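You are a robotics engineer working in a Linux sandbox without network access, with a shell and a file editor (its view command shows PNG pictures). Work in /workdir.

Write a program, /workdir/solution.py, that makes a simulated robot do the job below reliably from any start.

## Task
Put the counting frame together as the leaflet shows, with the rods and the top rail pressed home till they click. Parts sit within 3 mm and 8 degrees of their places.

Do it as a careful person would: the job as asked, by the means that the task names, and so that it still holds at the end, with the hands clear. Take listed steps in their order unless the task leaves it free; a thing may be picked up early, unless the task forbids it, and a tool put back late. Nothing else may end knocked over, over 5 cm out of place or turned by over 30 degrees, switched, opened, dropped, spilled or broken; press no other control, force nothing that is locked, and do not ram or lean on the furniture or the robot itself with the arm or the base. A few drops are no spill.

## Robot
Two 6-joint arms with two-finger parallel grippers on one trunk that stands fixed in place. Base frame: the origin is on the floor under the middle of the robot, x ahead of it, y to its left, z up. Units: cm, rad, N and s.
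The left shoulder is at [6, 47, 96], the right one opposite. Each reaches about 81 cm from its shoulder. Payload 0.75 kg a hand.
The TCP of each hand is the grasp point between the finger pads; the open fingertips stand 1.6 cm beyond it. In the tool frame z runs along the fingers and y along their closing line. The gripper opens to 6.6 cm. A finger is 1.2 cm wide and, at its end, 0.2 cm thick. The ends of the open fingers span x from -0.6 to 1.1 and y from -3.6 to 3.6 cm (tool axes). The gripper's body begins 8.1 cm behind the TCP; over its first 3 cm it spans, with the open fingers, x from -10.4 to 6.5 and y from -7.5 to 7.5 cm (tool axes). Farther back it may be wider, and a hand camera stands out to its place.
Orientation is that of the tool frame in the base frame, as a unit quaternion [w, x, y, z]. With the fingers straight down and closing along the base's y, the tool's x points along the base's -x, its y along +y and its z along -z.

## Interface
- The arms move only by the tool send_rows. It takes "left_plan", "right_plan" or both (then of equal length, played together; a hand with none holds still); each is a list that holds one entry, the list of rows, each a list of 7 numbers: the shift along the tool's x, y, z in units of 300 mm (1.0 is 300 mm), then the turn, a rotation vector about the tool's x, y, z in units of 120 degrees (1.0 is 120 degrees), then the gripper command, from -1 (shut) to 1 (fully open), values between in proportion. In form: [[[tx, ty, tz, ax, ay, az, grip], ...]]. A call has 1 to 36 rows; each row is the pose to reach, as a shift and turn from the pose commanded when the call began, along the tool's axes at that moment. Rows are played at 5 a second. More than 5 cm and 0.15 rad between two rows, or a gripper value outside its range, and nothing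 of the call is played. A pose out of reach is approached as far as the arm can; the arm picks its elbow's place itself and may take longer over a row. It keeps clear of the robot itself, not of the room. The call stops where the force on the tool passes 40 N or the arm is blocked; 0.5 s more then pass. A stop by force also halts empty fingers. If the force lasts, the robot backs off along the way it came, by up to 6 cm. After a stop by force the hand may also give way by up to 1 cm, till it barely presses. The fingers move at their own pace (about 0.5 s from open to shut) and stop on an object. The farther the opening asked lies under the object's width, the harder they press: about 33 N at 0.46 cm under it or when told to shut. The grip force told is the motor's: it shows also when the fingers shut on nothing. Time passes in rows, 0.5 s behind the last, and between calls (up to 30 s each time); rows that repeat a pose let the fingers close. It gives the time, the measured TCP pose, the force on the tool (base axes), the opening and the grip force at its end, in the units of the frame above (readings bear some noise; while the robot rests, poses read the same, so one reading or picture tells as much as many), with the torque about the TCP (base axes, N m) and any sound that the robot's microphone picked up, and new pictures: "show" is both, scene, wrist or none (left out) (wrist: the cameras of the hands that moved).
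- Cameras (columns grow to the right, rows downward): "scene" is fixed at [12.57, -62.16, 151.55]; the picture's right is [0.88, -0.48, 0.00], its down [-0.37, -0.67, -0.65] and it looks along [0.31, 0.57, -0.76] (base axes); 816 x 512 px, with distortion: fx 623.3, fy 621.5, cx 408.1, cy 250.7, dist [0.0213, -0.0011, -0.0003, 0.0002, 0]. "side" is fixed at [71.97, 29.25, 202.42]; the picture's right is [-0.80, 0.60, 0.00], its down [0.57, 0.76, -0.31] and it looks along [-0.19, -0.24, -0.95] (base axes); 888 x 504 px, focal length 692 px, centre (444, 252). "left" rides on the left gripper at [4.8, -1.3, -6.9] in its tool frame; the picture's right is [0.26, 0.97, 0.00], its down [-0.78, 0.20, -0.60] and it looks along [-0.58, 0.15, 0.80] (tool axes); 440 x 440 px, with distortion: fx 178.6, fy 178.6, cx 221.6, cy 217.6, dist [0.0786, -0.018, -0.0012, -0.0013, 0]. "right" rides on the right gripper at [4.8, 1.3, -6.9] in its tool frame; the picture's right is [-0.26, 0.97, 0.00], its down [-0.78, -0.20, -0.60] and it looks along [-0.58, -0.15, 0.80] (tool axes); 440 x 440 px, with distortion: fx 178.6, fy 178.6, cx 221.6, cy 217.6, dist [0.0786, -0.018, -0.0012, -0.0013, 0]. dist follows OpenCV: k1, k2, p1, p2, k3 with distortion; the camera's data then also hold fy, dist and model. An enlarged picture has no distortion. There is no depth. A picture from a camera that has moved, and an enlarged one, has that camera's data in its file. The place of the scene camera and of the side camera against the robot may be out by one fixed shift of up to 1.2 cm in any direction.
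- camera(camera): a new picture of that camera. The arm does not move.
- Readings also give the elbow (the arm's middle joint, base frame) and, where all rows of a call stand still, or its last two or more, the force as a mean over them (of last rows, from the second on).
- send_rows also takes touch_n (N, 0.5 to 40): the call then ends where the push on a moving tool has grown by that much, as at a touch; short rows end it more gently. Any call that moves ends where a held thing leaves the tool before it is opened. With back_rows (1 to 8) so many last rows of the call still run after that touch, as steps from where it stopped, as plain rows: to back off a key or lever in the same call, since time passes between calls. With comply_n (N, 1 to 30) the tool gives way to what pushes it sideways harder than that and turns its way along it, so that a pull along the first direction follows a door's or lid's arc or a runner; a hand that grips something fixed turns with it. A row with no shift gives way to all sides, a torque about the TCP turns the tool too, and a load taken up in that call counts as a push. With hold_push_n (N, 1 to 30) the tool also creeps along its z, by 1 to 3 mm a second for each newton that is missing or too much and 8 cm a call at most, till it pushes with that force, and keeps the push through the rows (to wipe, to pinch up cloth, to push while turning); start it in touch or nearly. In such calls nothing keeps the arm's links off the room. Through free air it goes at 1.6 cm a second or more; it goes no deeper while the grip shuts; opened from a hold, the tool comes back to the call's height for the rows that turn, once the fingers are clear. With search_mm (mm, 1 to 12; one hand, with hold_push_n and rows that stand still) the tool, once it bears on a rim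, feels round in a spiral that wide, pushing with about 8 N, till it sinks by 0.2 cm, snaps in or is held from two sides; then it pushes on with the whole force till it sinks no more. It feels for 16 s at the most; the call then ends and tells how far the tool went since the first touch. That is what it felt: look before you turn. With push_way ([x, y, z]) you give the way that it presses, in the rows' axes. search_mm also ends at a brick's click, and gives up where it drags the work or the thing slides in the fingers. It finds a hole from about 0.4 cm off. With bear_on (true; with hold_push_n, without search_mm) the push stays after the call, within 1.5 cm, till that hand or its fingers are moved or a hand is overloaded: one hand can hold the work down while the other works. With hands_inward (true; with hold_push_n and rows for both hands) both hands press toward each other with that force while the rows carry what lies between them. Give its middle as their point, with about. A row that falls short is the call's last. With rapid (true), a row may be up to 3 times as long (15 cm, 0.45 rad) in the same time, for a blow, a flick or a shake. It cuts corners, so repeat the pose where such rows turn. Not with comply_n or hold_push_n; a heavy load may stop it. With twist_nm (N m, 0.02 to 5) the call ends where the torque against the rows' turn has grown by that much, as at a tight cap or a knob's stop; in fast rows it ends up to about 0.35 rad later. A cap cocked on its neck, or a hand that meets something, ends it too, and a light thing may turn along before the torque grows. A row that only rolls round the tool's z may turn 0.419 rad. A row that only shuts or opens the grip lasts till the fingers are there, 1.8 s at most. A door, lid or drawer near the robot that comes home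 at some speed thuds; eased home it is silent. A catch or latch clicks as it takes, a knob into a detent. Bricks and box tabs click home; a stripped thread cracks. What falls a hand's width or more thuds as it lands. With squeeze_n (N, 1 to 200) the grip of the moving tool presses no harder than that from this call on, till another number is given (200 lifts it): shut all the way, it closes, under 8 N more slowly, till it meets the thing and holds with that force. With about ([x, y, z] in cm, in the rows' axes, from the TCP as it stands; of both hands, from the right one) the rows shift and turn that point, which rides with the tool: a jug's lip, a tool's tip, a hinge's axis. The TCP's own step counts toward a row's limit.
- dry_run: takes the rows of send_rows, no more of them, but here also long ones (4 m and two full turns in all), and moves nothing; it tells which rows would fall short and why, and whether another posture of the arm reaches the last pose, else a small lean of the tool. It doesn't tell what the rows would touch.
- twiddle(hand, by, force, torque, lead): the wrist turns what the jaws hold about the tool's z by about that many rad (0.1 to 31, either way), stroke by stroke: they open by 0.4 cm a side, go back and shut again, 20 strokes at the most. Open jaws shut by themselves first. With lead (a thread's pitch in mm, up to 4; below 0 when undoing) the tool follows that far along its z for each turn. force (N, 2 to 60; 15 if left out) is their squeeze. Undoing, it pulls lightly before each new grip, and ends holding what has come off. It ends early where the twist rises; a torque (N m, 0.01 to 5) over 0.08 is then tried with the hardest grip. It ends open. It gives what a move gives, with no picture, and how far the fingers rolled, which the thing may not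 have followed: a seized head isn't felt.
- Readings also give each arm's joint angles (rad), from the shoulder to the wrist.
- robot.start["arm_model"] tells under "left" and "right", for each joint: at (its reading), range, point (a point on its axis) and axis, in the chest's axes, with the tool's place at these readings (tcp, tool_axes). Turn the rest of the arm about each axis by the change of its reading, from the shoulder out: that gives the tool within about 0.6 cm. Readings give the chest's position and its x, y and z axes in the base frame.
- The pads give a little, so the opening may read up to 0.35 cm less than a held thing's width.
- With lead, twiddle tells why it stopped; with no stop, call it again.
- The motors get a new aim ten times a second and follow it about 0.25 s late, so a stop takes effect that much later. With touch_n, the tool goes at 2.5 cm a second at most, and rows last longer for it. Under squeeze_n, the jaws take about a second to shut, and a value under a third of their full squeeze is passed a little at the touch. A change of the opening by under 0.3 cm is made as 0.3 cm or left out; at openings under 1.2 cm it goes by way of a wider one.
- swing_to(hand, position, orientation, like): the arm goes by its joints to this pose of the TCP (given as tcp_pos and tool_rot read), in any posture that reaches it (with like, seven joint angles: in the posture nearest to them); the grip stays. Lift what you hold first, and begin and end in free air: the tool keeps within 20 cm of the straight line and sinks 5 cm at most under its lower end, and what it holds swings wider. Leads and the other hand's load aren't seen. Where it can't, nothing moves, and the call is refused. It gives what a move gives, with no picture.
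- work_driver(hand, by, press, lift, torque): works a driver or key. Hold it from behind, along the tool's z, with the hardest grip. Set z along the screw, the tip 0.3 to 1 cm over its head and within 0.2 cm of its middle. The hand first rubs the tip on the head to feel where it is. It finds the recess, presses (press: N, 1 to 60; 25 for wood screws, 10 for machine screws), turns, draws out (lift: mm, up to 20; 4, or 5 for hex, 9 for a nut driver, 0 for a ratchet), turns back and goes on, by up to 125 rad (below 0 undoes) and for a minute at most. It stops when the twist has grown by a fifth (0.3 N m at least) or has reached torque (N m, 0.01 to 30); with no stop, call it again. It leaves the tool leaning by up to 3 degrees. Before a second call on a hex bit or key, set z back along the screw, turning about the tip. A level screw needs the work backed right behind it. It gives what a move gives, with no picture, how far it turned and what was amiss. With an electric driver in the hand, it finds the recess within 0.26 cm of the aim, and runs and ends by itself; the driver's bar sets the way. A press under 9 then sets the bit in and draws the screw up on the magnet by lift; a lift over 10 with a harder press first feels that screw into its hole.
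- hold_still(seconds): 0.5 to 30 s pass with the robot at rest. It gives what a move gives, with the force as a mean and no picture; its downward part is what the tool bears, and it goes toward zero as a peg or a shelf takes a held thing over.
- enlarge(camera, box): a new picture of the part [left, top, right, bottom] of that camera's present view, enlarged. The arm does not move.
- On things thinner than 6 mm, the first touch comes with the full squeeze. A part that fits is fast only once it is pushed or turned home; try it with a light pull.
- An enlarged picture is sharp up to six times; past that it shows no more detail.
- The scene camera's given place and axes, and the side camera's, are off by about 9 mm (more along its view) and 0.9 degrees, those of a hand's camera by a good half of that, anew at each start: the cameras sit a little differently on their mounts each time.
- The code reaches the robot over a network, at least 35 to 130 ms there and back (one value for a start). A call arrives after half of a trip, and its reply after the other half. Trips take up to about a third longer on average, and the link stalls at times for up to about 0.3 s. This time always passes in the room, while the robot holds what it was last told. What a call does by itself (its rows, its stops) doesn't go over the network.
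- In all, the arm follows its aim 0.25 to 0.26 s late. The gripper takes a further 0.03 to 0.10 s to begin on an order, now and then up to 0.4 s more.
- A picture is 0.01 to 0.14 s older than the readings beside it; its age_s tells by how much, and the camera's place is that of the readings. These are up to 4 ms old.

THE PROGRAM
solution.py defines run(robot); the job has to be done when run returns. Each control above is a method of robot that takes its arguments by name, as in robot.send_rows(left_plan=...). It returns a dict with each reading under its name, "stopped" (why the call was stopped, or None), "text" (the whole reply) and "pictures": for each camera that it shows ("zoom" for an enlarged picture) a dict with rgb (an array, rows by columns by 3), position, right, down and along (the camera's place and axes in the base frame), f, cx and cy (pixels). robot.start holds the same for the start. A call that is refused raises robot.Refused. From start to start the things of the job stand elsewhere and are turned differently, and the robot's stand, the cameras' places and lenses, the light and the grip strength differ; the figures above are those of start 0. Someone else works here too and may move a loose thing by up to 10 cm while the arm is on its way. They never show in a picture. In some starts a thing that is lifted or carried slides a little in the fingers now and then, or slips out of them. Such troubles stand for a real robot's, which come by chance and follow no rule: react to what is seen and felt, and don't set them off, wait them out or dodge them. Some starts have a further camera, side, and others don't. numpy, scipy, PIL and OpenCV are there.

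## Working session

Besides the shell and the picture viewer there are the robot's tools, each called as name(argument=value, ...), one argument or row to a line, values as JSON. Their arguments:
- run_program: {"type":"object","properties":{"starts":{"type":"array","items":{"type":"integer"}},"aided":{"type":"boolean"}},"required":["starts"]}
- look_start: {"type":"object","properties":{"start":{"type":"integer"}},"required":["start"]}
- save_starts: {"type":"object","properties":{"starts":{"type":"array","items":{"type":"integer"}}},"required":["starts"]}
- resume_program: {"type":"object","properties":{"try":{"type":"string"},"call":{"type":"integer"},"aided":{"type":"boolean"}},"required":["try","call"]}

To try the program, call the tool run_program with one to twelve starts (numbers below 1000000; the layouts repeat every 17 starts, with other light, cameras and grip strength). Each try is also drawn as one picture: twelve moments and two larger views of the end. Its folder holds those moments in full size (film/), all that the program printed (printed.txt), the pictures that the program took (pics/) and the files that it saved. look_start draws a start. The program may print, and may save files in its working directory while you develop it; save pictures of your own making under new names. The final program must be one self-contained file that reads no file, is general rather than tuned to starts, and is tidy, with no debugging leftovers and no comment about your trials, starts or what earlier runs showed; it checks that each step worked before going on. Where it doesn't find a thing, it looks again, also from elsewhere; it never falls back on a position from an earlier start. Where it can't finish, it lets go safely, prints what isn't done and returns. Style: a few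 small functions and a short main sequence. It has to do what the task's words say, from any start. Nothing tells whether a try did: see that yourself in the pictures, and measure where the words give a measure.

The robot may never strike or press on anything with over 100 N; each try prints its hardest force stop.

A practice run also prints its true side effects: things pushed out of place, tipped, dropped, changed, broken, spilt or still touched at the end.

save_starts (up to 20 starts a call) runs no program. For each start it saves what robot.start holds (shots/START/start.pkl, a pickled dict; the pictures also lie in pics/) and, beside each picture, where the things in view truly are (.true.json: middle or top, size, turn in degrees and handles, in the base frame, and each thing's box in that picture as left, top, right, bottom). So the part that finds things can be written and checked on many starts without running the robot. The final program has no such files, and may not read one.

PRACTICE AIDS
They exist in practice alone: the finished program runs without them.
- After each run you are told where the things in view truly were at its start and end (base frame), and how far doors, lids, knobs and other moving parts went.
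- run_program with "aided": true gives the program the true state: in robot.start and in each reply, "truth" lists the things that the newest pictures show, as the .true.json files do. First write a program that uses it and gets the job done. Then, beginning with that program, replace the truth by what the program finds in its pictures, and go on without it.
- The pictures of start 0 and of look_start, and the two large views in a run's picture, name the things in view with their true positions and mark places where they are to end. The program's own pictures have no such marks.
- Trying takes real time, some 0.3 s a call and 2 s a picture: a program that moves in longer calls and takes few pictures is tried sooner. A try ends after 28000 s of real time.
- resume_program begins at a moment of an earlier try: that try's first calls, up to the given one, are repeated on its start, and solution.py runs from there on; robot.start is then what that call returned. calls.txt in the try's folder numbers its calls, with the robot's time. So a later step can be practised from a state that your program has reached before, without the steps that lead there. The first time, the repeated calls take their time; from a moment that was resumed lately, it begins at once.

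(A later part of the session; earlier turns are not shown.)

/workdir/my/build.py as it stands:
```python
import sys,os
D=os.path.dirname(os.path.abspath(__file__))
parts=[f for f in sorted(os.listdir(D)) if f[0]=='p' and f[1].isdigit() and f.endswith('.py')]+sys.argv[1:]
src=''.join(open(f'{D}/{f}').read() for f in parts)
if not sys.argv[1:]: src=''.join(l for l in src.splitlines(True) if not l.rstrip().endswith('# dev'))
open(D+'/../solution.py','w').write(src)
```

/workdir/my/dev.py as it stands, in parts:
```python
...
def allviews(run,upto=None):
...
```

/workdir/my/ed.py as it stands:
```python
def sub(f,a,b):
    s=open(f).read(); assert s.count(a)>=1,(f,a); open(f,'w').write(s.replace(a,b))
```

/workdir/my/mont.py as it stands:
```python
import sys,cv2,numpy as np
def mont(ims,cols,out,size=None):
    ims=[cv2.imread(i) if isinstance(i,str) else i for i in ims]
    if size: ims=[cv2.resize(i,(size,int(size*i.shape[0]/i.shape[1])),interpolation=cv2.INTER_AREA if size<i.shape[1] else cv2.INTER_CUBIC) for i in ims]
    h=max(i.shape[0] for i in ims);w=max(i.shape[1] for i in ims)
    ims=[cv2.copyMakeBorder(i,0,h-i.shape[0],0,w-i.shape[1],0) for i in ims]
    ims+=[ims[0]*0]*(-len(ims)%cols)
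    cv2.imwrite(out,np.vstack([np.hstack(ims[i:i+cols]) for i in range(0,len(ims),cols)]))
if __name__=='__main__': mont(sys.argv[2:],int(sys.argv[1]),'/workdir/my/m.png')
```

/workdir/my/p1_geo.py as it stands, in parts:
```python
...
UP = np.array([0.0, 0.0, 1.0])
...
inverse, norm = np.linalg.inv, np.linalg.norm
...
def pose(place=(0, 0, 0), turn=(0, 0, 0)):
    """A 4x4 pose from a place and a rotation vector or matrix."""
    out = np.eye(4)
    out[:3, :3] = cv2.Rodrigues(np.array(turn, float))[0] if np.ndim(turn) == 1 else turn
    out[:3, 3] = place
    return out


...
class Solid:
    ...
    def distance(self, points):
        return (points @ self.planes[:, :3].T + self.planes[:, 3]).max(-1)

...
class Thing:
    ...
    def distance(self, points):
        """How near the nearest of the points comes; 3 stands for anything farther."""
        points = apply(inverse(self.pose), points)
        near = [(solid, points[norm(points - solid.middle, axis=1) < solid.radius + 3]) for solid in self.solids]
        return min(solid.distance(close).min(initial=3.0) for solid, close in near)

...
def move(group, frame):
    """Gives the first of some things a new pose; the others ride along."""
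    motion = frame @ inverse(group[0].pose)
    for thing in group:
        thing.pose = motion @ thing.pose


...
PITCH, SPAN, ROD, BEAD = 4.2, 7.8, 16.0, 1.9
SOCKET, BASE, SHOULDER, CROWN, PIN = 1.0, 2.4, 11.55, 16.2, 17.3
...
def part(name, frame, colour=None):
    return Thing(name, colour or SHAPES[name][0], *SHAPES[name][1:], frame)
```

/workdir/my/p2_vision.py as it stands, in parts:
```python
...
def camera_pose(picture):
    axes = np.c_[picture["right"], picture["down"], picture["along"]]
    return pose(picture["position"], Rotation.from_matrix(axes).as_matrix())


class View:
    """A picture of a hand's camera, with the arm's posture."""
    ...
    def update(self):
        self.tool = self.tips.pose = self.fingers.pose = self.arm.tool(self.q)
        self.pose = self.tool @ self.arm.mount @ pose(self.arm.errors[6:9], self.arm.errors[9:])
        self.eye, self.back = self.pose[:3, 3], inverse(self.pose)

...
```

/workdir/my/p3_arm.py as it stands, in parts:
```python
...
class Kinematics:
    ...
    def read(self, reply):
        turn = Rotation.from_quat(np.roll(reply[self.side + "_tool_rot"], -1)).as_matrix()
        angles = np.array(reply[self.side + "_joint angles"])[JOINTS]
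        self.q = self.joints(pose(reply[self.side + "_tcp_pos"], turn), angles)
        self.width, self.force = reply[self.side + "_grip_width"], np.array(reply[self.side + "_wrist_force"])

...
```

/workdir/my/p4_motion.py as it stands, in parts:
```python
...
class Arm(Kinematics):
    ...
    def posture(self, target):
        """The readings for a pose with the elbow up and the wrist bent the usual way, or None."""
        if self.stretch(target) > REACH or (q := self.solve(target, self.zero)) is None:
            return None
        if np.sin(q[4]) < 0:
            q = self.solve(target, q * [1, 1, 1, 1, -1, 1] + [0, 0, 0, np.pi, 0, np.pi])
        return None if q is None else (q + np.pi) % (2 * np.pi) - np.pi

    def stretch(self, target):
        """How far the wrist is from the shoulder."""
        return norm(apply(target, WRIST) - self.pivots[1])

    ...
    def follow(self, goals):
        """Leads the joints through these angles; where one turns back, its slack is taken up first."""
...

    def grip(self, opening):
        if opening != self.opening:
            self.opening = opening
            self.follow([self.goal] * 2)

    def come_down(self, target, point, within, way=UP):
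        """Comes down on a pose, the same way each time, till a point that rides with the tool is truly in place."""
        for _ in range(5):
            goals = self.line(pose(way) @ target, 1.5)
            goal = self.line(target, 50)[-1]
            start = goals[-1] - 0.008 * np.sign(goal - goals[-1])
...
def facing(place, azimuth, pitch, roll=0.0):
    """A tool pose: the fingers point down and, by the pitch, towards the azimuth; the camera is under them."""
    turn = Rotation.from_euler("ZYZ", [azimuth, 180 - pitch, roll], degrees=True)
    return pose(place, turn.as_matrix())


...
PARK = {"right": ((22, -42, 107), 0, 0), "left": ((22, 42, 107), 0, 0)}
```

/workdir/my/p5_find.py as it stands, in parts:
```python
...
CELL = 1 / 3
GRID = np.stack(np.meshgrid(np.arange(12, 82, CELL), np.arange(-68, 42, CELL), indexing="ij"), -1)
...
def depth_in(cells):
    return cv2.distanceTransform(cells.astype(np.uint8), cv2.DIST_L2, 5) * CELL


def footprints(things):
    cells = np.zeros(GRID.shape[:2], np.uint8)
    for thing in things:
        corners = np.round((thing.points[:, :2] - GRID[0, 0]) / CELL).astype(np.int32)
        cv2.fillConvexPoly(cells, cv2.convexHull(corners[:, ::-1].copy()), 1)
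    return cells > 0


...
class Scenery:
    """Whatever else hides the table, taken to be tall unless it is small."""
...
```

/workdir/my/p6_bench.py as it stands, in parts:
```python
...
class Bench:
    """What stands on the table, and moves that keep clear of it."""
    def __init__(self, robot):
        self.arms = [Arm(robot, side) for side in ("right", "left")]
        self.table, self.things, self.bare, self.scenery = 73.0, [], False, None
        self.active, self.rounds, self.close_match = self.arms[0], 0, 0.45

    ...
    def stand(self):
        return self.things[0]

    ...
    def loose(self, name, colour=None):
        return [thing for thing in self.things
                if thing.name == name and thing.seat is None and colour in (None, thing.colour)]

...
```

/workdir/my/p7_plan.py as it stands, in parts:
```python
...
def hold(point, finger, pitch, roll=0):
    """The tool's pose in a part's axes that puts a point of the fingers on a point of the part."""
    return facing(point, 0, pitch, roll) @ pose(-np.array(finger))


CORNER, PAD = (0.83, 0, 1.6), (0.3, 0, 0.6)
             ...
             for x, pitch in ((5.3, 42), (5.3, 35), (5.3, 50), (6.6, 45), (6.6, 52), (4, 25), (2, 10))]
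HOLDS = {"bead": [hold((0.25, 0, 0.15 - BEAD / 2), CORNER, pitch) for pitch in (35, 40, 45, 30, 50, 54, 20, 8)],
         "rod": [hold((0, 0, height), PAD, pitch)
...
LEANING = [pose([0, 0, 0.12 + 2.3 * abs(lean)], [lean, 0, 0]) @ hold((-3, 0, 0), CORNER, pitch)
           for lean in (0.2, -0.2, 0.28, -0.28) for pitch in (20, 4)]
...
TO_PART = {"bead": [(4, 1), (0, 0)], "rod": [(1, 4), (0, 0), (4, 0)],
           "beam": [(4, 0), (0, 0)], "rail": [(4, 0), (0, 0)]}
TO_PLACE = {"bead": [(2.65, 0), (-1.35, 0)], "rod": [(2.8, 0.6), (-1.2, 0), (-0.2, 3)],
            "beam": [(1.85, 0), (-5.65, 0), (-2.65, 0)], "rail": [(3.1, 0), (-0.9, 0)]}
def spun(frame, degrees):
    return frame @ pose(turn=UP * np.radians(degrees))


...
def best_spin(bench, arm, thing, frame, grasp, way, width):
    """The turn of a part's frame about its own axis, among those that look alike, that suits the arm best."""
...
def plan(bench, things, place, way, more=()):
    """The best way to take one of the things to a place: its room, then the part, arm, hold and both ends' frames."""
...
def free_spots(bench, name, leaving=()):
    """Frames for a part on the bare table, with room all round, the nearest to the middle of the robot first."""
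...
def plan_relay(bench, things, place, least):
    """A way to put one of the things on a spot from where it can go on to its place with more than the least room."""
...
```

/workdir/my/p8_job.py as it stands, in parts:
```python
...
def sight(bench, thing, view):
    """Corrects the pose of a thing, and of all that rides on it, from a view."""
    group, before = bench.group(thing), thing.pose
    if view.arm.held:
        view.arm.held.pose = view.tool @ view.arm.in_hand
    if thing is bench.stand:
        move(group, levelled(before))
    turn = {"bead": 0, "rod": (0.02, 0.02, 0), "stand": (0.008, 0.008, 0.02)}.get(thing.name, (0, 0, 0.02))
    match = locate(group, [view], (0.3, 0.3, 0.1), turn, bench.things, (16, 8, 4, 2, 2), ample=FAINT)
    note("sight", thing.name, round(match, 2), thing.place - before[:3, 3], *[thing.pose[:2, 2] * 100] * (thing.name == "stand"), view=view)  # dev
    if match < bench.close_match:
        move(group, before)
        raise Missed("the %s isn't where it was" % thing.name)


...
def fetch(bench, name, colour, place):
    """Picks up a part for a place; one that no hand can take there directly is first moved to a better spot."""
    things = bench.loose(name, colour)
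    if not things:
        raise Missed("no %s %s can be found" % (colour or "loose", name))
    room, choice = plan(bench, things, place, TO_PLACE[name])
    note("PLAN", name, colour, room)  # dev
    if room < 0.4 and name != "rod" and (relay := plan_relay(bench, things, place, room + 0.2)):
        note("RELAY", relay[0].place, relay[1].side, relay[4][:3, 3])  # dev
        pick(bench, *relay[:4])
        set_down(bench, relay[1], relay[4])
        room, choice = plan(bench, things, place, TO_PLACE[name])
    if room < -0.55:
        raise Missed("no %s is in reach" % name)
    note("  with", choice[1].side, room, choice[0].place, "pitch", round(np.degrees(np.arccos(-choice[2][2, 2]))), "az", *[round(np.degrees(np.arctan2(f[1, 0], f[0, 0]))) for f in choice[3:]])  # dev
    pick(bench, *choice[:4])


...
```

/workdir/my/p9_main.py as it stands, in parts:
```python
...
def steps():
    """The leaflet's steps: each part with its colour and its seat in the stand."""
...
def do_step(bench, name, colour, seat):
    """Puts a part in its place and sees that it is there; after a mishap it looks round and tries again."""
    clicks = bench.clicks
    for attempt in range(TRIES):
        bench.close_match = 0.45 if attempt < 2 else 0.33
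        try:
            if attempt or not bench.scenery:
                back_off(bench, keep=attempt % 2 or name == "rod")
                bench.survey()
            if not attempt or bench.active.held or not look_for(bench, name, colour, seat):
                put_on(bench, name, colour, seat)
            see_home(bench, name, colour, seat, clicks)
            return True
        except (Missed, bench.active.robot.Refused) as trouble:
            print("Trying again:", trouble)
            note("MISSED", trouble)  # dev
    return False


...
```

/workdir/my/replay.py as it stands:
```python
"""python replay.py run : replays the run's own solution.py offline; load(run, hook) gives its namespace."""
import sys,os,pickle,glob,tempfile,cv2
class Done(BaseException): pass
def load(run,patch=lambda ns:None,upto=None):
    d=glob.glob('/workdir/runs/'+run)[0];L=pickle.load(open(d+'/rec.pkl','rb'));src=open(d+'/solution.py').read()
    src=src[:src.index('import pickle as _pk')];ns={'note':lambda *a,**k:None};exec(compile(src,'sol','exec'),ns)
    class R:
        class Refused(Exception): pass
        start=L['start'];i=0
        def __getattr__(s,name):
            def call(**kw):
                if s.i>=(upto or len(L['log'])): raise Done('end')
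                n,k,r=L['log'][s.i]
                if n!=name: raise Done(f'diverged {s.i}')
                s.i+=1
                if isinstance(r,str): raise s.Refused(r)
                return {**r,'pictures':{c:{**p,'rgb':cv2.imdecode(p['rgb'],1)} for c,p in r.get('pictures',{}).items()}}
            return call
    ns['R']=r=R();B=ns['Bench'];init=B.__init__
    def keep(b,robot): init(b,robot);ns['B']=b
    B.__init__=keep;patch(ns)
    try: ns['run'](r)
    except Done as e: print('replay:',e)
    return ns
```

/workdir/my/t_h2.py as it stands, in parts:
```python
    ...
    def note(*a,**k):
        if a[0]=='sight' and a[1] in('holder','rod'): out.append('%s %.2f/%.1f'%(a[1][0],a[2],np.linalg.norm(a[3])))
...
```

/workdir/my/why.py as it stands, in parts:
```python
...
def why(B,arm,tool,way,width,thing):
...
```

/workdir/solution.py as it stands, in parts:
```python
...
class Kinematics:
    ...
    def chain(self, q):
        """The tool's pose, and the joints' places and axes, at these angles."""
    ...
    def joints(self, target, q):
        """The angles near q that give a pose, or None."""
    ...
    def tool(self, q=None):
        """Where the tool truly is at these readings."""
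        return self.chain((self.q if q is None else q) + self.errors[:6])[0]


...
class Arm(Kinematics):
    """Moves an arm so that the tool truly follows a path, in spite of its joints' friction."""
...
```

View /workdir/my/m.png

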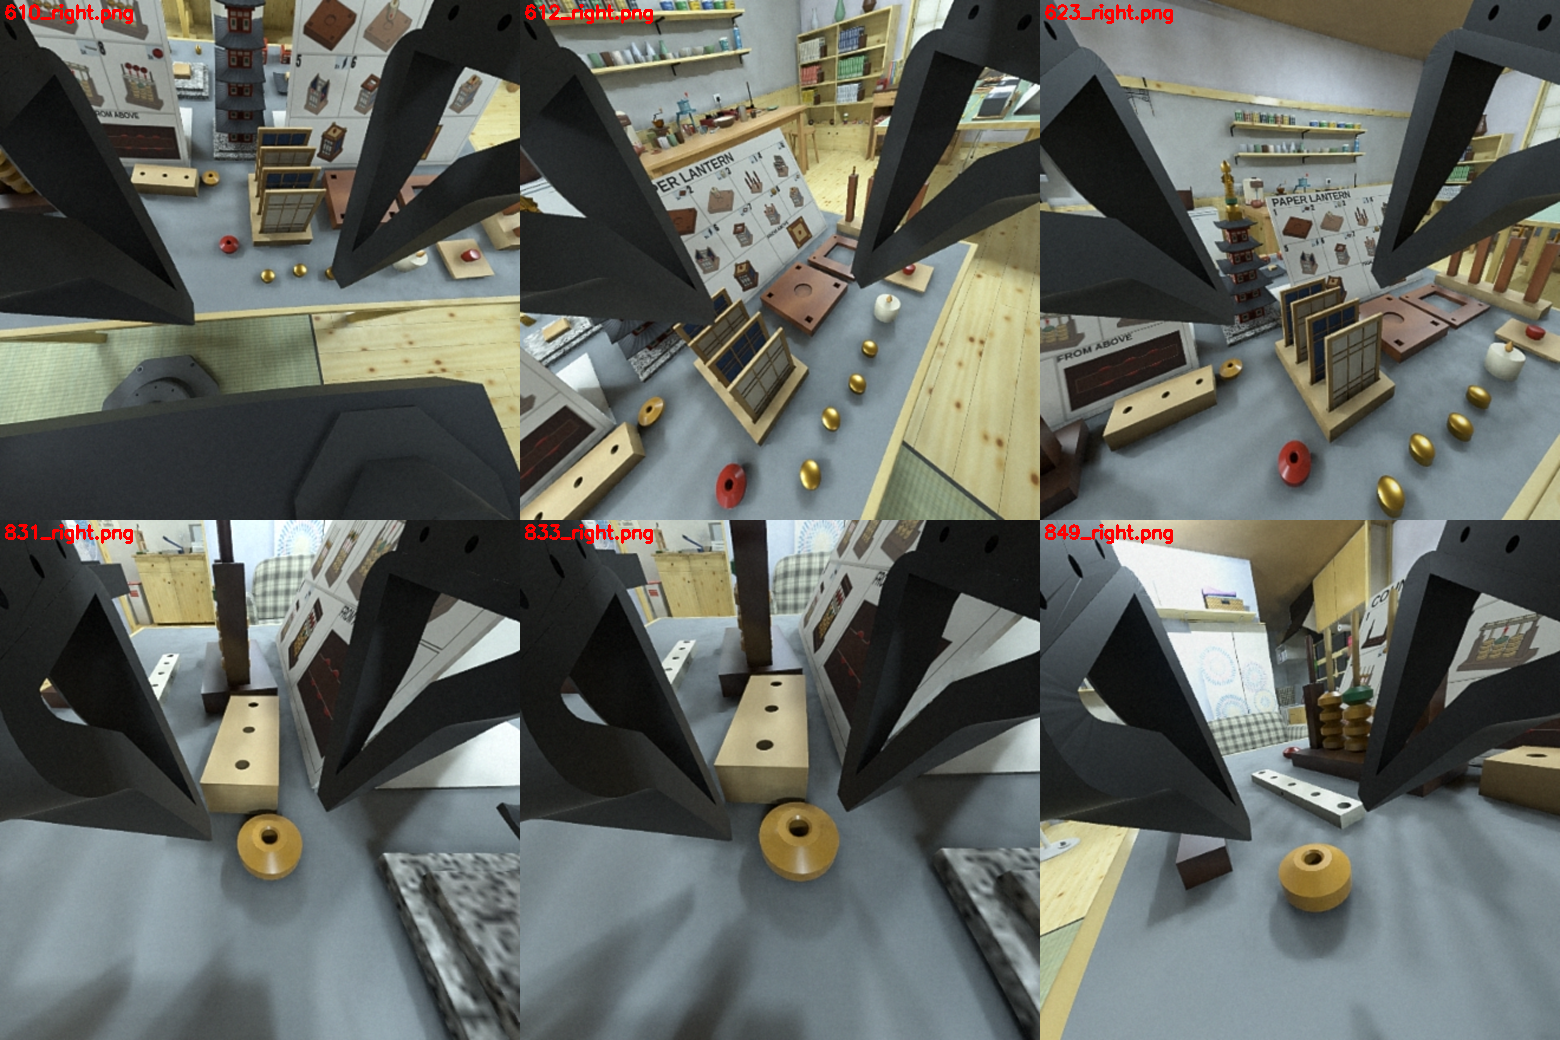

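save_starts(
  starts=[1009],
)

```text
shots/1009: start.pkl, pics/000_scene.true.json, pics/000_right.true.json, pics/000_left.true.json, pics/000_side.true.json
```

```bash
cd /workdir/my && cat why.py t_surv.py; ls ../runs/027_start1009/pics | grep png | sed 's/.png//;s/_right/r/;s/_left/l/;s/_zoom/z/' | head -150 | tr '\n' ' '; nproc
```

```text
from replay import *
import numpy as np
np.set_printoptions(precision=2,suppress=True,linewidth=200)
def state(run,upto):
    """bench of a run at a call, rebuilt in the current code"""
    f=f'/tmp/state_{run}_{upto}.pkl'
    if not os.path.exists(f):
        ns=load(run,upto=upto);B=ns['B'];T=B.things
        pickle.dump(dict(start=ns['R'].start,arms=[{k:v for k,v in vars(a).items() if k not in('robot','held')} for a in B.arms],active=B.arms.index(B.active),table=B.table,scenery=vars(B.scenery),
          things=[(t.name,t.colour,t.pose,t.seat,T.index(t.base) if t.base in T else None) for t in T]),open(f,'wb'))
    import dev
    S=pickle.load(open(f,'rb'))
    class R: start=S['start']
    B=dev.Bench(R);B.table=S['table'];B.active=B.arms[S['active']];B.scenery=dev.Scenery.__new__(dev.Scenery);vars(B.scenery).update(S['scenery'])
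    for a,v in zip(B.arms,S['arms']): vars(a).update(v);a.robot=None
    B.things=[dev.part(n,p,c) for n,c,p,_,_ in S['things']]
    for t,(_,_,_,s,b) in zip(B.things,S['things']): t.seat,t.base=s,None if b is None else B.things[b]
    return B
def why(B,arm,tool,way,width,thing):
    from dev import withdrawn,Thing,hand_solids,REACH,TRUNK
    out=[]
    for stop in way:
        t=withdrawn(tool,*stop);q=arm.posture(t)
        if not arm.allows(q): out.append('stretch %.1f q=%s'%(arm.stretch(t),q));continue
        h=Thing('h',None,hand_solids(round(width,1)),frame=t);P=h.points
        c={'scenery':B.scenery.distance(P),'table':P[:,2].min()-B.table+.9,'trunk':TRUNK.distance(P).min(),**{f'{x.name}{i}':min(x.distance(P),h.distance(x.points)) for i,x in enumerate(B.things) if x is not thing}}
        k=min(c,key=c.get);out.append('%s %.2f (all %.2f, q5 %.2f)'%(k,c[k],B.clearance(arm,q,width,ignore=thing),q[4]))
    return ' | '.join(out)
import dev
from dev import *
dev.note=lambda *a,**k:print(*[round(float(x),2) if isinstance(x,(float,np.floating)) else x for x in a if not isinstance(x,np.ndarray)],end='; ') if a[0].startswith('FOUND') else 0
for run in sys.argv[1:]:
    t0=time.time();R,arms,V=allviews(run,34);V=V[:14];B=Bench(R);B.arms=[arms['right'],arms['left']];B.active=B.arms[0];B.calibrate(V);B.find_rods(V);print('\n==',run,len(B.things),round(B.table,2),B.stand.place,round(time.time()-t0))
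000l 000r 000_scene 000_side 006l 008l 011l 013l 016l 018l 021l 024r 027r 029r 032r 034r 037r 039r 043r 046r 052r 057r 060r 070r 074r 091r 096r 099r 1001l 1002z 1013l 1016l 1018l 1023l 1024z 1027l 1028z 1032l 1033z 1045l 1048l 104r 1062l 109r 112r 121r 125r 140r 143r 145r 151r 155r 159r 167r 172r 190r 195l 198l 203l 204z 208l 209z 213l 214z 225l 228l 231l 236l 237z 240l 241z 244l 245z 255l 260r 263r 268r 269z 272r 273z 277r 278z 290r 294l 297l 303l 304z 307l 308z 311l 312z 323l 326l 328l 333l 334z 337l 338z 341l 342z 354l 359r 362r 367r 368z 371r 372z 376r 377z 391r 396l 398l 403l 404z 407l 408z 411l 412z 422l 425l 427l 432l 433z 436l 437z 440l 441z 451l 456r 462l 464l 466l 469l 471l 473l 475l 479r 481r 483r 485r 487r 489r 492r 494r 496r 498r 501r 503r 508r 509z 2
```

```bash
cd /workdir/my && cat dev.py && cat > frompics.py <<'EOF'
"""Bench rebuilt from a run's saved pictures."""
import dev,json,glob,pickle,cv2,numpy as np
from dev import *
np.set_printoptions(precision=2,suppress=True,linewidth=200)
dev.note=lambda *a,**k:None
def views(B,run,lo,hi):
    out=[]
    for f in sorted(glob.glob(f'/workdir/runs/{run}/pics/*.png'),key=lambda f:int(f.split('/')[-1].split('_')[0])):
        n,side=f.split('/')[-1][:-4].split('_')
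        if lo<=int(n)<=hi and side in('left','right'):
            p=json.load(open(f[:-3]+'json'));p['rgb']=cv2.imread(f)[...,::-1]
            arm=[a for a in B.arms if a.side==side][0];arm.width=6.6
            arm.q=arm.posture(camera_pose(p)@inverse(arm.mount));out.append(View(p,arm))
    return out
def survey(B,V):
    B.look_round=lambda:V;B.survey();del B.look_round
def bench(start):
    class R: pass
    R.start=pickle.load(open(f'/workdir/shots/{start}/start.pkl','rb'));return Bench(R)
EOF
cat > t_1009.py <<'EOF'
from frompics import *
from why import why
run='027_start1009';B=bench(1009);survey(B,views(B,run,6,39))
print(len(B.things),B.table)
for t in B.things[1:]:
    if t.name=='rod': t.seat=None
B.things=[t for t in B.things if t.name!='rod']
S=[]
for lo,hi in((462,492),(595,623),(634,662),(674,701),(713,741),(752,780),(792,819)):
    survey(B,views(B,run,lo,hi));Y=B.loose('bead','yellow');print(lo,[t.place for t in Y],[t.place for t in B.loose('holder')])
    if lo<500: continue
    place=B.stand.pose@pose([-PITCH,0,SOCKET+ROD+BEAD/2]);room,ch=plan(B,Y,place,TO_PLACE['bead']);print('  direct',room)
    sp=free_spots(B,'bead',Y);print('  spots',len(sp));r=[plan(B,Y,s,TO_PART['bead']) for s in sp[:2]];print('  relay',[x[0] for x in r])
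    th,arm,g,st,en=r[0][1];print('   pitch',round(np.degrees(np.arccos(-g[2,2]))),'az',round(np.degrees(np.arctan2(st[1,0],st[0,0]))),why(B,arm,st@g,TO_PART['bead'],5.2,th))
    S.append(B.scenery.layers)
m=np.hstack([np.clip(L[1][0]*20,0,255)*(L[0][0]>0)+30*(L[1][0]>0) for L in (S[0],S[-1])]).clip(0,255).astype('u1');cv2.imwrite('m.png',cv2.resize(m[::-1,::-1],None,fx=2,fy=2))
EOF
python t_1009.py
```

```text
import pickle,sys,os,time
D=os.path.dirname(os.path.abspath(__file__))
for f in sorted(os.listdir(D)):
    if f[0]=='p' and f[1].isdigit() and f.endswith('.py'): exec(compile(open(f'{D}/{f}').read(),f,'exec'))
np.set_printoptions(precision=3,suppress=True,linewidth=200)
from mont import mont
def draw(view,traces,S=2,crop=None):
    im=cv2.resize(view.rgb.clip(0,255).astype('u1')[...,::-1],None,fx=S,fy=S,interpolation=cv2.INTER_CUBIC)
    for t in traces:
        if t.view is not view or not t.count: continue
        ok=t.matches()>0.08
        for p,o in zip(t.project(t.points),ok):
            cv2.circle(im,tuple(int(v) for v in ((p+.5)*S-.5)*8),6,(0,255,0) if o else (255,0,255),-1,cv2.LINE_AA,3)
    return im
def oldviews(run,side,start=None,tags=None):
    L=pickle.load(open(f'{D}/../runs/{run}/log.pkl','rb'));arm=start or Kinematics(L['start'],side);V=[]
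    for l in L['log']:
        r=l['r']
        if l.get('side')==side: arm.read(r)
        for c,p in r.get('pictures',{}).items():
            if (c==side or (c=='zoom' and l['tag']=='closezoom')) and (tags is None or l['tag'] in tags): V.append(View(p,arm));V[-1].tag=l['tag']
    return arm,V
import json,glob
class Done(BaseException): pass
def unpack(r):
    r=dict(r)
    if 'pictures' in r: r['pictures']={c:{**p,'rgb':cv2.imdecode(p['rgb'],1)} for c,p in r['pictures'].items()}
    return r
class Replay:
    class Refused(Exception): pass
    def __init__(s,run):
        s.dir=glob.glob(f'{D}/../runs/{run}')[0];L=pickle.load(open(s.dir+'/rec.pkl','rb'));s.start,s.log,s.i=L['start'],L['log'],0
        s.n=int(s.dir.split('start')[-1].split('_')[0])
    def truth(s): return json.load(open(f'{D}/../shots/{s.n%17}/pics/000_side.true.json'))['things']
    def __getattr__(s,name):
        def call(**kw):
            if s.i>=len(s.log): raise Done('end')
            n,k,r=s.log[s.i]
            if n!=name: raise Done(f'diverged at {s.i}: {name} vs {n}')
            s.i+=1
            if isinstance(r,str): raise s.Refused(r)
            return unpack(r)
        return call
def allviews(run,upto=None):
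    R=Replay(run);arms={s:Arm(R,s) for s in('left','right')};V=[]
    for i,(n,k,r) in enumerate(R.log[:upto]):
        if isinstance(r,str): continue
        for a in arms.values():
            if a.side+'_tcp_pos' in r: a.read(r)
        for c,p in unpack(r).get('pictures',{}).items():
            z=c=='zoom';c=k['camera'] if z else c
            if c in arms: V.append(View(p,arms[c],z));V[-1].i=i
    return R,arms,V
def cached(n):
    R,arms,V=allviews(f'007_start{n}',31);C=pickle.load(open(f'/tmp/sc_{n}.pkl','rb'))
    for s,a in arms.items(): a.errors,a.white=C['err'][s],C['white'][s]
    for v in V: v.update()
    return R,arms,V,C['tz'],[part(a,c,b) for a,b,c in C['things']]
def note(*a,**k): pass
def calibrated(run):
    R,arms,V=allviews(run);C=pickle.load(open(R.dir+'/rec.pkl','rb')).get('cal')
    if not C:
        f=f'/tmp/cal_{run}.pkl'
        if not os.path.exists(f):
            b=Bench(Replay(run));b.survey();pickle.dump(dict(err={a.side:a.errors for a in b.arms},white={a.side:a.white for a in b.arms},table=b.table,things=[(t.name,t.colour,t.pose) for t in b.things]),open(f,'wb'))
        C=pickle.load(open(f,'rb'))
    for s,a in arms.items(): a.errors,a.white=C['err'][s],C['white'][s]
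    for v in V: v.update()
    return R,arms,{v.i+1:v for v in V},C['table'],[part(a,c,b) for a,b,c in C['things']]
22 73.00246159234997
462 [array([ 49.07, -21.71,  73.95]), array([58.94, 28.96, 73.95]), array([ 57.7 , -28.31,  73.95])] [array([ 56.51, -19.46,  73.  ])]
595 [array([ 57.71, -28.34,  73.95])] [array([ 56.52, -19.48,  73.  ])]
  direct -0.5815004514595232
  spots 8
  relay [np.float64(-0.5230333097366205), np.float64(-0.5815004514595232)]
   pitch 8 az 104 scenery -0.13 (all -0.13, q5 1.15) | scenery 0.33 (all 0.33, q5 1.08)
634 [array([ 57.7 , -28.31,  73.95])] [array([ 56.52, -19.47,  73.  ])]
  direct -0.5750522961144651
  spots 8
  relay [np.float64(-0.5229385950191798), np.float64(-0.5750522961144651)]
   pitch 8 az 104 scenery -0.13 (all -0.13, q5 1.15) | scenery 0.33 (all 0.33, q5 1.08)
674 [array([ 57.71, -28.3 ,  73.95])] [array([ 56.52, -19.46,  73.  ])]
  direct -0.5709940543257791
  spots 8
  relay [np.float64(-0.5229230786564261), np.float64(-0.5709940543257791)]
   pitch 8 az 104 scenery -0.13 (all -0.13, q5 1.15) | scenery 0.33 (all 0.33, q5 1.08)
713 [array([ 57.7 , -28.34,  73.95])] [array([ 56.51, -19.48,  73.  ])]
  direct -0.5789487144215204
  spots 8
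  relay [np.float64(-0.5230240247854511), np.float64(-0.5789487144215204)]
   pitch 8 az 104 scenery -0.13 (all -0.13, q5 1.15) | scenery 0.33 (all 0.33, q5 1.08)
752 [array([ 57.68, -28.3 ,  73.95])] [array([ 56.49, -19.45,  73.  ])]
  direct -0.5816107997989107
  spots 8
  relay [np.float64(-0.5228560412435715), np.float64(-0.5816107997989107)]
   pitch 8 az 104 scenery -0.13 (all -0.13, q5 1.15) | scenery 0.33 (all 0.33, q5 1.08)
792 [array([ 57.7 , -28.29,  73.95])] [array([ 56.51, -19.46,  73.  ])]
  direct -0.5766226962953287
  spots 8
  relay [np.float64(-0.3228614688764704), np.float64(-0.5766226962953287)]
   pitch 8 az 104 scenery 0.07 (all 0.07, q5 1.15) | scenery 0.33 (all 0.33, q5 1.08)
```

```bash
cd /workdir/my && cat > mv_stat.py <<'EOF'
import glob,pickle,re,numpy as np,sys
np.set_printoptions(precision=1,suppress=True)
for d in sorted(sum([glob.glob('/workdir/runs/'+p+'*') for p in sys.argv[1:]],[])):
    T=open(d+'/log.txt').read().split('\n')
    if not any("bead isn't where" in l for l in T): continue
    C=pickle.load(open(d+'/rec.pkl','rb'))['cal']['things'];B=np.array([p[:3,3] for n,c,p in C if n=='bead']);last=None;rel=False;name=None;old=None;new=[];spots=[]
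    for l in T:
        w=l.split()
        if len(w)<2: continue
        P=[np.array(x.split(),float) for x in re.findall(r'\[([-\d\. ]+ [-\d\. ]+)\]',l)]
        if w[1]=='PLAN': name=w[2];room=float(w[4])
        if w[1] in('with','RELAY') and name=='bead':
            last=P[0]
            if np.linalg.norm(B-last,axis=1).min()>1.5 and all(np.linalg.norm(s-last)>2 for s in spots): new.append((last[:2],room))
            if w[1]=='RELAY': spots.append(P[1])
        if "bead isn't where" in l: old=last
    print(d.split('/')[-1],'from',old[:2],'to',*[f'{n} d={np.linalg.norm(n-old[:2]):.1f} room {r}' for n,r in new[:2]])
EOF
python mv_stat.py 019 020 022 023 024 025 2>&1 | tail -25
```

```text
019_start10 from [35.7 -1. ] to
019_start8 from [ 32.3 -13.3] to [30.6 -7. ] d=6.6 room 0.93
019_start9 from [39.9 19.1] to [46.7 14.6] d=8.2 room 0.64
020_start12 from [38.1 13.3] to [41.1  6.6] d=7.3 room 0.67
023_start105 from [42.  4.] to [37.  10.4] d=8.1 room 0.9
023_start13 from [30.9  9.5] to [32.3  2.1] d=7.6 room 0.93
024_start128 from [35.2 -2.5] to [37.5 -9.1] d=7.1 room 0.99
024_start129 from [ 40.1 -39.1] to [ 34.7 -37.9] d=5.6 room 0.91
024_start130 from [38.  26.7] to [28.8 25. ] d=9.4 room 0.79
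025_start131 from [30.3 25.3] to [32.1 20.1] d=5.5 room 0.84
025_start134 from [48.1 25.6] to [52.6 31.8] d=7.7 room 0.77
025_start135 from [ 40.9 -24.8] to [ 44.1 -33.4] d=9.2 room 0.98
025_start137 from [ 42.8 -21. ] to [ 34.6 -17.6] d=8.8 room 0.96
025_start140 from [50.9  6. ] to [44.1  5.1] d=6.9 room 0.91
025_start141 from [46.1  3.5] to [41.8  7.4] d=5.8 room 0.6
```

```bash
cd /workdir/my && cat > mk_states.py <<'EOF'
import dev
from dev import *
os.makedirs('st',exist_ok=True)
for n in map(int,sys.argv[1:]):
    run=('024' if n<131 else '025')+f'_start{n}'
    R,arms,V=allviews(run,34);V=V[:14];B=Bench(R);B.arms=[arms['right'],arms['left']];B.active=B.arms[0];B.look_round=lambda:V;B.survey();T=B.things
    pickle.dump(dict(start={k:v for k,v in R.start.items()},arms=[{k:v for k,v in vars(a).items() if k not in('robot','held')} for a in B.arms],table=B.table,bare=B.bare,
        things=[(t.name,t.colour,t.pose) for t in T]),open(f'st/{n}.pkl','wb'));print(n,len(T),end='; ')
EOF
cat > stress.py <<'EOF'
import dev
from dev import *
from why import why
np.set_printoptions(precision=1,suppress=True,linewidth=200)
def load(n):
    S=pickle.load(open(f'st/{n}.pkl','rb'))
    class R: start=S['start']
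    B=Bench(R);B.table=S['table'];B.bare=S['bare']
    for a,v in zip(B.arms,S['arms']): vars(a).update(v);a.robot=None;a.q=a.goal=a.aim=a.posture(facing(*PARK[a.side]));a.width=5.2
    B.things=[part(a,p,c) for a,c,p in S['things']];B.scenery=Scenery(B.bare,B.table,B.things);return B
def cases(n,count):
    rng=np.random.default_rng(n);B=load(n);all_=B.things;beads=B.loose('bead');out=[]
    free=depth_in(B.bare|(depth_in(~footprints(all_))<1.5))
    while len(out)<count:
        b=beads[rng.integers(15)];a=rng.uniform(0,6.283);p=b.place+rng.uniform(5,10)*np.array([np.cos(a),np.sin(a),0])
        c=tuple(np.round((p[:2]-GRID[0,0])/CELL).astype(int))
        if not(0<=c[0]<GRID.shape[0] and 0<=c[1]<GRID.shape[1]) or B.scenery.room[c]<1.2 or free[c]<1.5: continue
        m=part('bead',pose(p),b.colour)
        if min(t.distance(m.points) for t in all_ if t is not b and (t.name!='bead' or t.colour=='red'))<0.8: continue
        out.append((b,m,int(rng.integers(-1,2))))
    for b,m,k in out:
        built=[]
        for name,colour,seat in steps()[:14 if b.colour!='red' else 18]:
            t=part(name,B.stand.pose@seat,colour);t.seat,t.base=seat,B.stand;built.append(t)
        rest=[t for t in all_ if t.name in('stand','holder','rail') or b.colour!='red' and (t.name=='beam' or t.colour=='red')]
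        B.things=rest+built+[m];B.active=B.arms[0]
        yield B,m,B.stand.pose@pose([k*PITCH,0,SOCKET+ROD+BEAD/2])
if __name__=='__main__':
    res=[]
    for n in map(int,sys.argv[2:]):
        for i,(B,m,place) in enumerate(cases(n,int(sys.argv[1]))):
            room,ch=plan(B,[m],place,TO_PLACE['bead']);best=room
            if room<0.4:
                for s in free_spots(B,'bead',[m])[:3]:
                    r,c=plan(B,[m],s,TO_PART['bead'])
                    if r>best: best,ch=r,c
            res.append(best)
            if best<-0.2:
                txt=''
                if ch: th,arm,g,st,en=ch;txt=f'{arm.side} pitch {round(np.degrees(np.arccos(-g[2,2])))} az {round(np.degrees(np.arctan2(st[1,0],st[0,0])))} '+why(B,arm,st@g,TO_PART['bead'],5.2,th)
                print(n,i,m.place[:2],'rel',(m.place-B.stand.place)[:2],'%.2f %.2f'%(room,best),txt[:130],flush=True)
    res=np.array(res);print('N',len(res),'below -0.55:',(res<-0.55).sum(),'below -0.2',(res<-0.2).sum(),'below 0.2',(res<0.2).sum())
EOF
export OMP_NUM_THREADS=1 OPENBLAS_NUM_THREADS=1
(python mk_states.py 126 127 128 129 130 131 132 133 134 & python mk_states.py 135 136 137 138 139 140 141 142; wait) 2>&1 | tail -5
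```

```text
135 22; 136 22; 137 22; 138 22; 139 22; 140 22; 141 22; 142 22; 126 22; 127 22; 128 22; 129 22; 130 22; 131 22; 132 22; 133 22; 134 22; 
```

```bash
cd /workdir/my && export OMP_NUM_THREADS=1 OPENBLAS_NUM_THREADS=1
(python stress.py 30 126 127 128 129 130 131 132 133 134 > /tmp/s1.txt 2>&1 & python stress.py 30 135 136 137 138 139 140 141 142 > /tmp/s2.txt 2>&1; wait); cat /tmp/s1.txt /tmp/s2.txt | cut -c1-190 | head -60
```

```text
130 0 [72.6 19.3] rel [24.2 21.9] -0.24 -0.24 left pitch 50 az -24 scenery 2.07 (all 2.07, q5 0.23) | table 1.05 (all 1.05, q5 0.23)
130 19 [73.7 18.7] rel [25.3 21.2] -inf -inf 
132 8 [71.3  8.1] rel [18.1 23.8] -inf -inf 
132 12 [69.6  7.1] rel [16.5 22.8] -inf -inf 
133 1 [49.7 -3.2] rel [7.1 5.7] -1.07 -1.07 left pitch 40 az -72 stand0 -0.71 (all -0.71, q5 0.50) | stand0 -0.97 (all -0.97, q5 0.47)
134 22 [ 61.5 -28.5] rel [  6.7 -28. ] -0.48 -0.48 right pitch 45 az -16 scenery 0.13 (all 0.13, q5 0.54) | holder1 -0.39 (all -0.39, q5 0.52)
N 270 below -0.55: 4 below -0.2 6 below 0.2 13
135 6 [74.2 19.9] rel [19.3 24.7] -inf -inf 
135 11 [ 61.1 -37.6] rel [  6.2 -32.9] -0.39 -0.39 right pitch 40 az -48 scenery 0.13 (all 0.13, q5 0.92) | scenery -0.27 (all -0.27, q5 0.87)
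136 9 [ 63.1 -21.6] rel [  6.1 -12.6] -0.61 -0.61 right pitch 35 az 40 scenery -0.27 (all -0.27, q5 0.43) | scenery -0.60 (all -0.60, q5 0.39)
136 12 [75.3 15.3] rel [18.2 24.3] -inf -inf 
139 4 [73.  17.4] rel [15.5 26.5] -inf -inf 
139 5 [75.1 19.8] rel [17.6 29. ] -inf -inf 
N 240 below -0.55: 5 below -0.2 6 below 0.2 9
```

```bash
cd /workdir/my; cat > t_far.py <<'EOF'
from stress import *
for n,idx in((130,19),(132,12),(135,6),(136,12),(139,4)):
    for i,(B,m,place) in enumerate(cases(n,30)):
        if i!=idx: continue
        arm=B.arms[1];d=(m.place-arm.pivots[1]);az=np.degrees(np.arctan2(d[1],d[0]));print(n,m.place,arm.pivots[1],round(norm(d[:2]),1))
        for pitch in(50,54,58,62):
            g=hold((0.25,0,0.27-BEAD/2),CORNER,pitch);t=spun(m.pose,az)@g
            sp=free_spots(B,'bead',[m])
            print('  ',pitch,'stretch %.1f'%arm.stretch(t),why(B,arm,t,TO_PART['bead'],5.2,m)[:100],'there %.2f'%best_spin(B,arm,m,sp[0],g,TO_PART['bead'],4.2)[0])
EOF
python t_far.py
```

```text
130 [73.7 18.7 73.7] [ 6. 47. 96.] 73.4
   50 stretch 58.2 scenery 1.53 (all 1.53, q5 0.29) | stretch 58.2 q=[ 0.4  1.2  0.8 -0.   0.3 -0. ] there 0.90
   54 stretch 57.5 scenery 1.53 (all 1.53, q5 0.16) | stretch 57.5 q=[ 0.4  1.2  0.8 -0.   0.2 -0. ] there 0.73
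   58 stretch 56.8 scenery 1.53 (all 1.53, q5 0.03) | stretch 56.8 q=[ 0.4  1.2  0.9 -0.   0.  -0. ] there 0.52
   62 stretch 56.3 stretch 54.6 q=[0.4 1.1 1.1 3.1 0.1 3.1] | stretch 56.3 q=[0.4 1.2 1.  3.1 0.1 3.1] there 0.36
132 [69.6  7.1 74. ] [ 6. 47. 96.] 75.1
   50 stretch 59.9 stretch 58.5 q=[ 0.6  1.2  0.7 -0.   0.4  0.1] | stretch 59.9 q=None there 0.99
   54 stretch 59.1 scenery 1.80 (all 1.80, q5 0.24) | stretch 59.1 q=[ 0.6  1.3  0.6 -0.   0.3  0.1] there 1.00
   58 stretch 58.5 scenery 1.80 (all 1.80, q5 0.11) | stretch 58.5 q=[ 0.6  1.3  0.7 -0.   0.1  0.1] there 1.00
   62 stretch 57.9 stretch 56.2 q=[ 0.6  1.1  1.   3.1  0.1 -3. ] | stretch 57.9 q=[ 0.6  1.3  0.8 -0.   0.   0.1] there 0.38
135 [74.2 19.9 73.9] [ 6. 47. 96.] 73.4
   50 stretch 58.2 scenery 1.40 (all 1.40, q5 0.24) | stretch 58.2 q=[0.4 1.2 0.8 0.1 0.2 0. ] there 0.81
   54 stretch 57.4 scenery 1.73 (all 1.73, q5 0.11) | stretch 57.4 q=[0.4 1.2 0.9 0.1 0.1 0. ] there 0.70
   58 stretch 56.8 stretch 55.2 q=[ 0.4  1.1  1.1 -3.1 -0.  -3.1] | stretch 56.8 q=[ 0.4  1.2  0.9 -3.1 -0.  -3.1] there 0.12
   62 stretch 56.2 stretch 54.5 q=[ 0.4  1.1  1.1 -3.1  0.1 -3.1] | stretch 56.2 q=[ 0.4  1.2  1.  -3.1  0.1 -3.1] there -0.41
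136 [75.3 15.3 73.8] [ 6. 47. 96.] 76.2
   50 stretch 61.0 stretch 59.6 q=[ 0.5  1.3  0.6 -0.1  0.4  0.1] | stretch 61.0 q=None there 0.99
   54 stretch 60.2 stretch 58.7 q=[ 0.5  1.2  0.7 -0.1  0.3  0.1] | stretch 60.2 q=None there 0.99
   58 stretch 59.5 stretch 57.9 q=[ 0.5  1.2  0.8 -0.1  0.1  0.1] | stretch 59.5 q=[ 0.5  1.4  0.6 -0.1  0.2  0.1] there 0.99
   62 stretch 59.0 stretch 57.3 q=[ 0.5  1.2  0.9  3.1 -0.  -3.1] | stretch 59.0 q=[ 0.5  1.4  0.7 -0.1  0.   0.1] there 0.37
139 [73.  17.4 73.8] [ 6. 47. 96.] 73.3
   50 stretch 58.1 stand0 3.00 (all 3.00, q5 0.27) | stretch 58.1 q=[ 0.4  1.2  0.8  0.1  0.3 -0.1] there 1.00
   54 stretch 57.3 stand0 3.00 (all 3.00, q5 0.14) | stretch 57.3 q=[ 0.4  1.2  0.9  0.1  0.1 -0.1] there 1.00
   58 stretch 56.7 stand0 3.00 (all 3.00, q5 0.02) | stretch 56.7 q=[ 0.4  1.2  0.9 -3.1  0.   3.1] there 0.99
   62 stretch 56.1 stretch 54.4 q=[ 0.4  1.1  1.1 -3.1  0.1  3.1] | stretch 56.1 q=[ 0.4  1.2  1.  -3.1  0.1  3.1] there 0.38
```

```bash
cd /workdir/my && cat > /tmp/e.py <<'EOF'
from ed import sub
sub('p4_motion.py','''    def grip(self, opening):
        if opening != self.opening:
            self.opening = opening
            self.follow([self.goal] * 2)
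''','''    def grip(self, opening):
        """Sets the opening; fingers that are stopped while they shut open again with the next move."""
        before, self.opening = self.opening, opening
        try:
            if opening != before:
                self.follow([self.goal] * 2)
        except Missed:
            self.opening = max(before, opening)
            raise
''')
sub('p6_bench.py','self.active, self.rounds, self.close_match = self.arms[0], 0, 0.45','self.active, self.rounds, self.strict = self.arms[0], 0, True')
sub('p8_job.py','if match < bench.close_match:','if match < (0.45 if bench.strict else 0.33):')
sub('p9_main.py','bench.close_match = 0.45 if attempt < 2 else 0.33','bench.strict = attempt < 2')
sub('p8_job.py','''    room, choice = plan(bench, things, place, TO_PLACE[name])
    note("PLAN"''','''    room, choice = plan(bench, things, place, TO_PLACE[name])
    least = -0.55 if bench.strict else -0.9
    note("PLAN"''')
sub('p8_job.py','plan_relay(bench, things, place, room + 0.2)','plan_relay(bench, things, place, max(room + 0.2, least))')
sub('p8_job.py','if room < -0.55:','if room < least:')
sub('p7_plan.py','hold((0.25, 0, 0.15 - BEAD / 2), CORNER, pitch)','hold((0.25, 0, 0.28 - BEAD / 2), CORNER, pitch)')
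EOF
PYTHONPATH=. python /tmp/e.py && cat > t_bars.py <<'EOF'
from stress import *
for n in map(int,sys.argv[1:]):
    B=load(n);all_=B.things;out=[]
    for name,k in(('beam',15),('rail',19)):
        built=[]
        for nm,colour,seat in steps()[:k]:
            t=part(nm,B.stand.pose@seat,colour);t.seat,t.base=seat,B.stand;built.append(t)
        B.things=[t for t in all_ if t.name in('stand','holder','rail') or name=='beam' and (t.name=='beam' or t.colour=='red')]+built
        th=B.loose(name);place=B.stand.pose@pose(UP*PIN);room,ch=plan(B,th,place,TO_PLACE[name]);s=f'{name} {room:.2f}'
        if room<0.4:
            r=plan_relay(B,th,place,max(room+0.2,-0.55));s+=' relay %s'%(r and round(plan(B,th,r[4],TO_PART[name],LEANING)[0],2))
        out.append(s)
    print(n,*out,sep=' | ',flush=True)
EOF
export OMP_NUM_THREADS=1 OPENBLAS_NUM_THREADS=1
(python t_bars.py 126 127 128 129 130 131 132 133 134 > /tmp/s1.txt 2>&1 & python t_bars.py 135 136 137 138 139 140 141 142 > /tmp/s2.txt 2>&1; wait); cat /tmp/s1.txt /tmp/s2.txt | tail -30
```

```text
126 | beam 0.74 | rail 0.94
127 | beam 0.31 relay 0.65 | rail -1.28 relay 0.38
128 | beam 0.74 | rail 0.94
129 | beam 0.17 relay 0.92 | rail 0.92
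130 | beam 0.64 | rail 0.94
131 | beam 0.67 | rail 0.95
132 | beam 0.14 relay None | rail 0.92
133 | beam 0.60 | rail -0.26 relay 0.48
134 | beam 0.60 | rail 0.84
135 | beam 0.74 | rail 0.88
136 | beam 0.07 relay 0.77 | rail 0.93
137 | beam 0.73 | rail 0.93
138 | beam 0.69 | rail 0.96
139 | beam 0.56 | rail 0.80
140 | beam 0.71 | rail 0.91
141 | beam -0.24 relay 0.88 | rail 0.77
142 | beam 0.63 | rail 0.90
```

```bash
cd /workdir/my; cat > x_stop.py <<'EOF'


_send = Arm.send; _DONE = []
def _faulty(self, aims, goal):
    if not _DONE and self.opening == 0 and abs(self.width - 5.2) < 0.2 and self.tool()[2, 3] < 76:
        _DONE.append(1); note("INJECT stop while shutting")
        low = [self.joints(pose(-UP * d) @ self.chain(aims[-1])[0], aims[-1]) for d in (0.5, 1, 1.5, 2, 2.5, 3, 3.5, 4, 4.5, 5)]
        return _send(self, low, goal)
    return _send(self, aims, goal)
Arm.send = _faulty
EOF
python build.py x_stop.py rec.py && python -c "import ast;ast.parse(open('../solution.py').read())"
```

```text
(no output)
```

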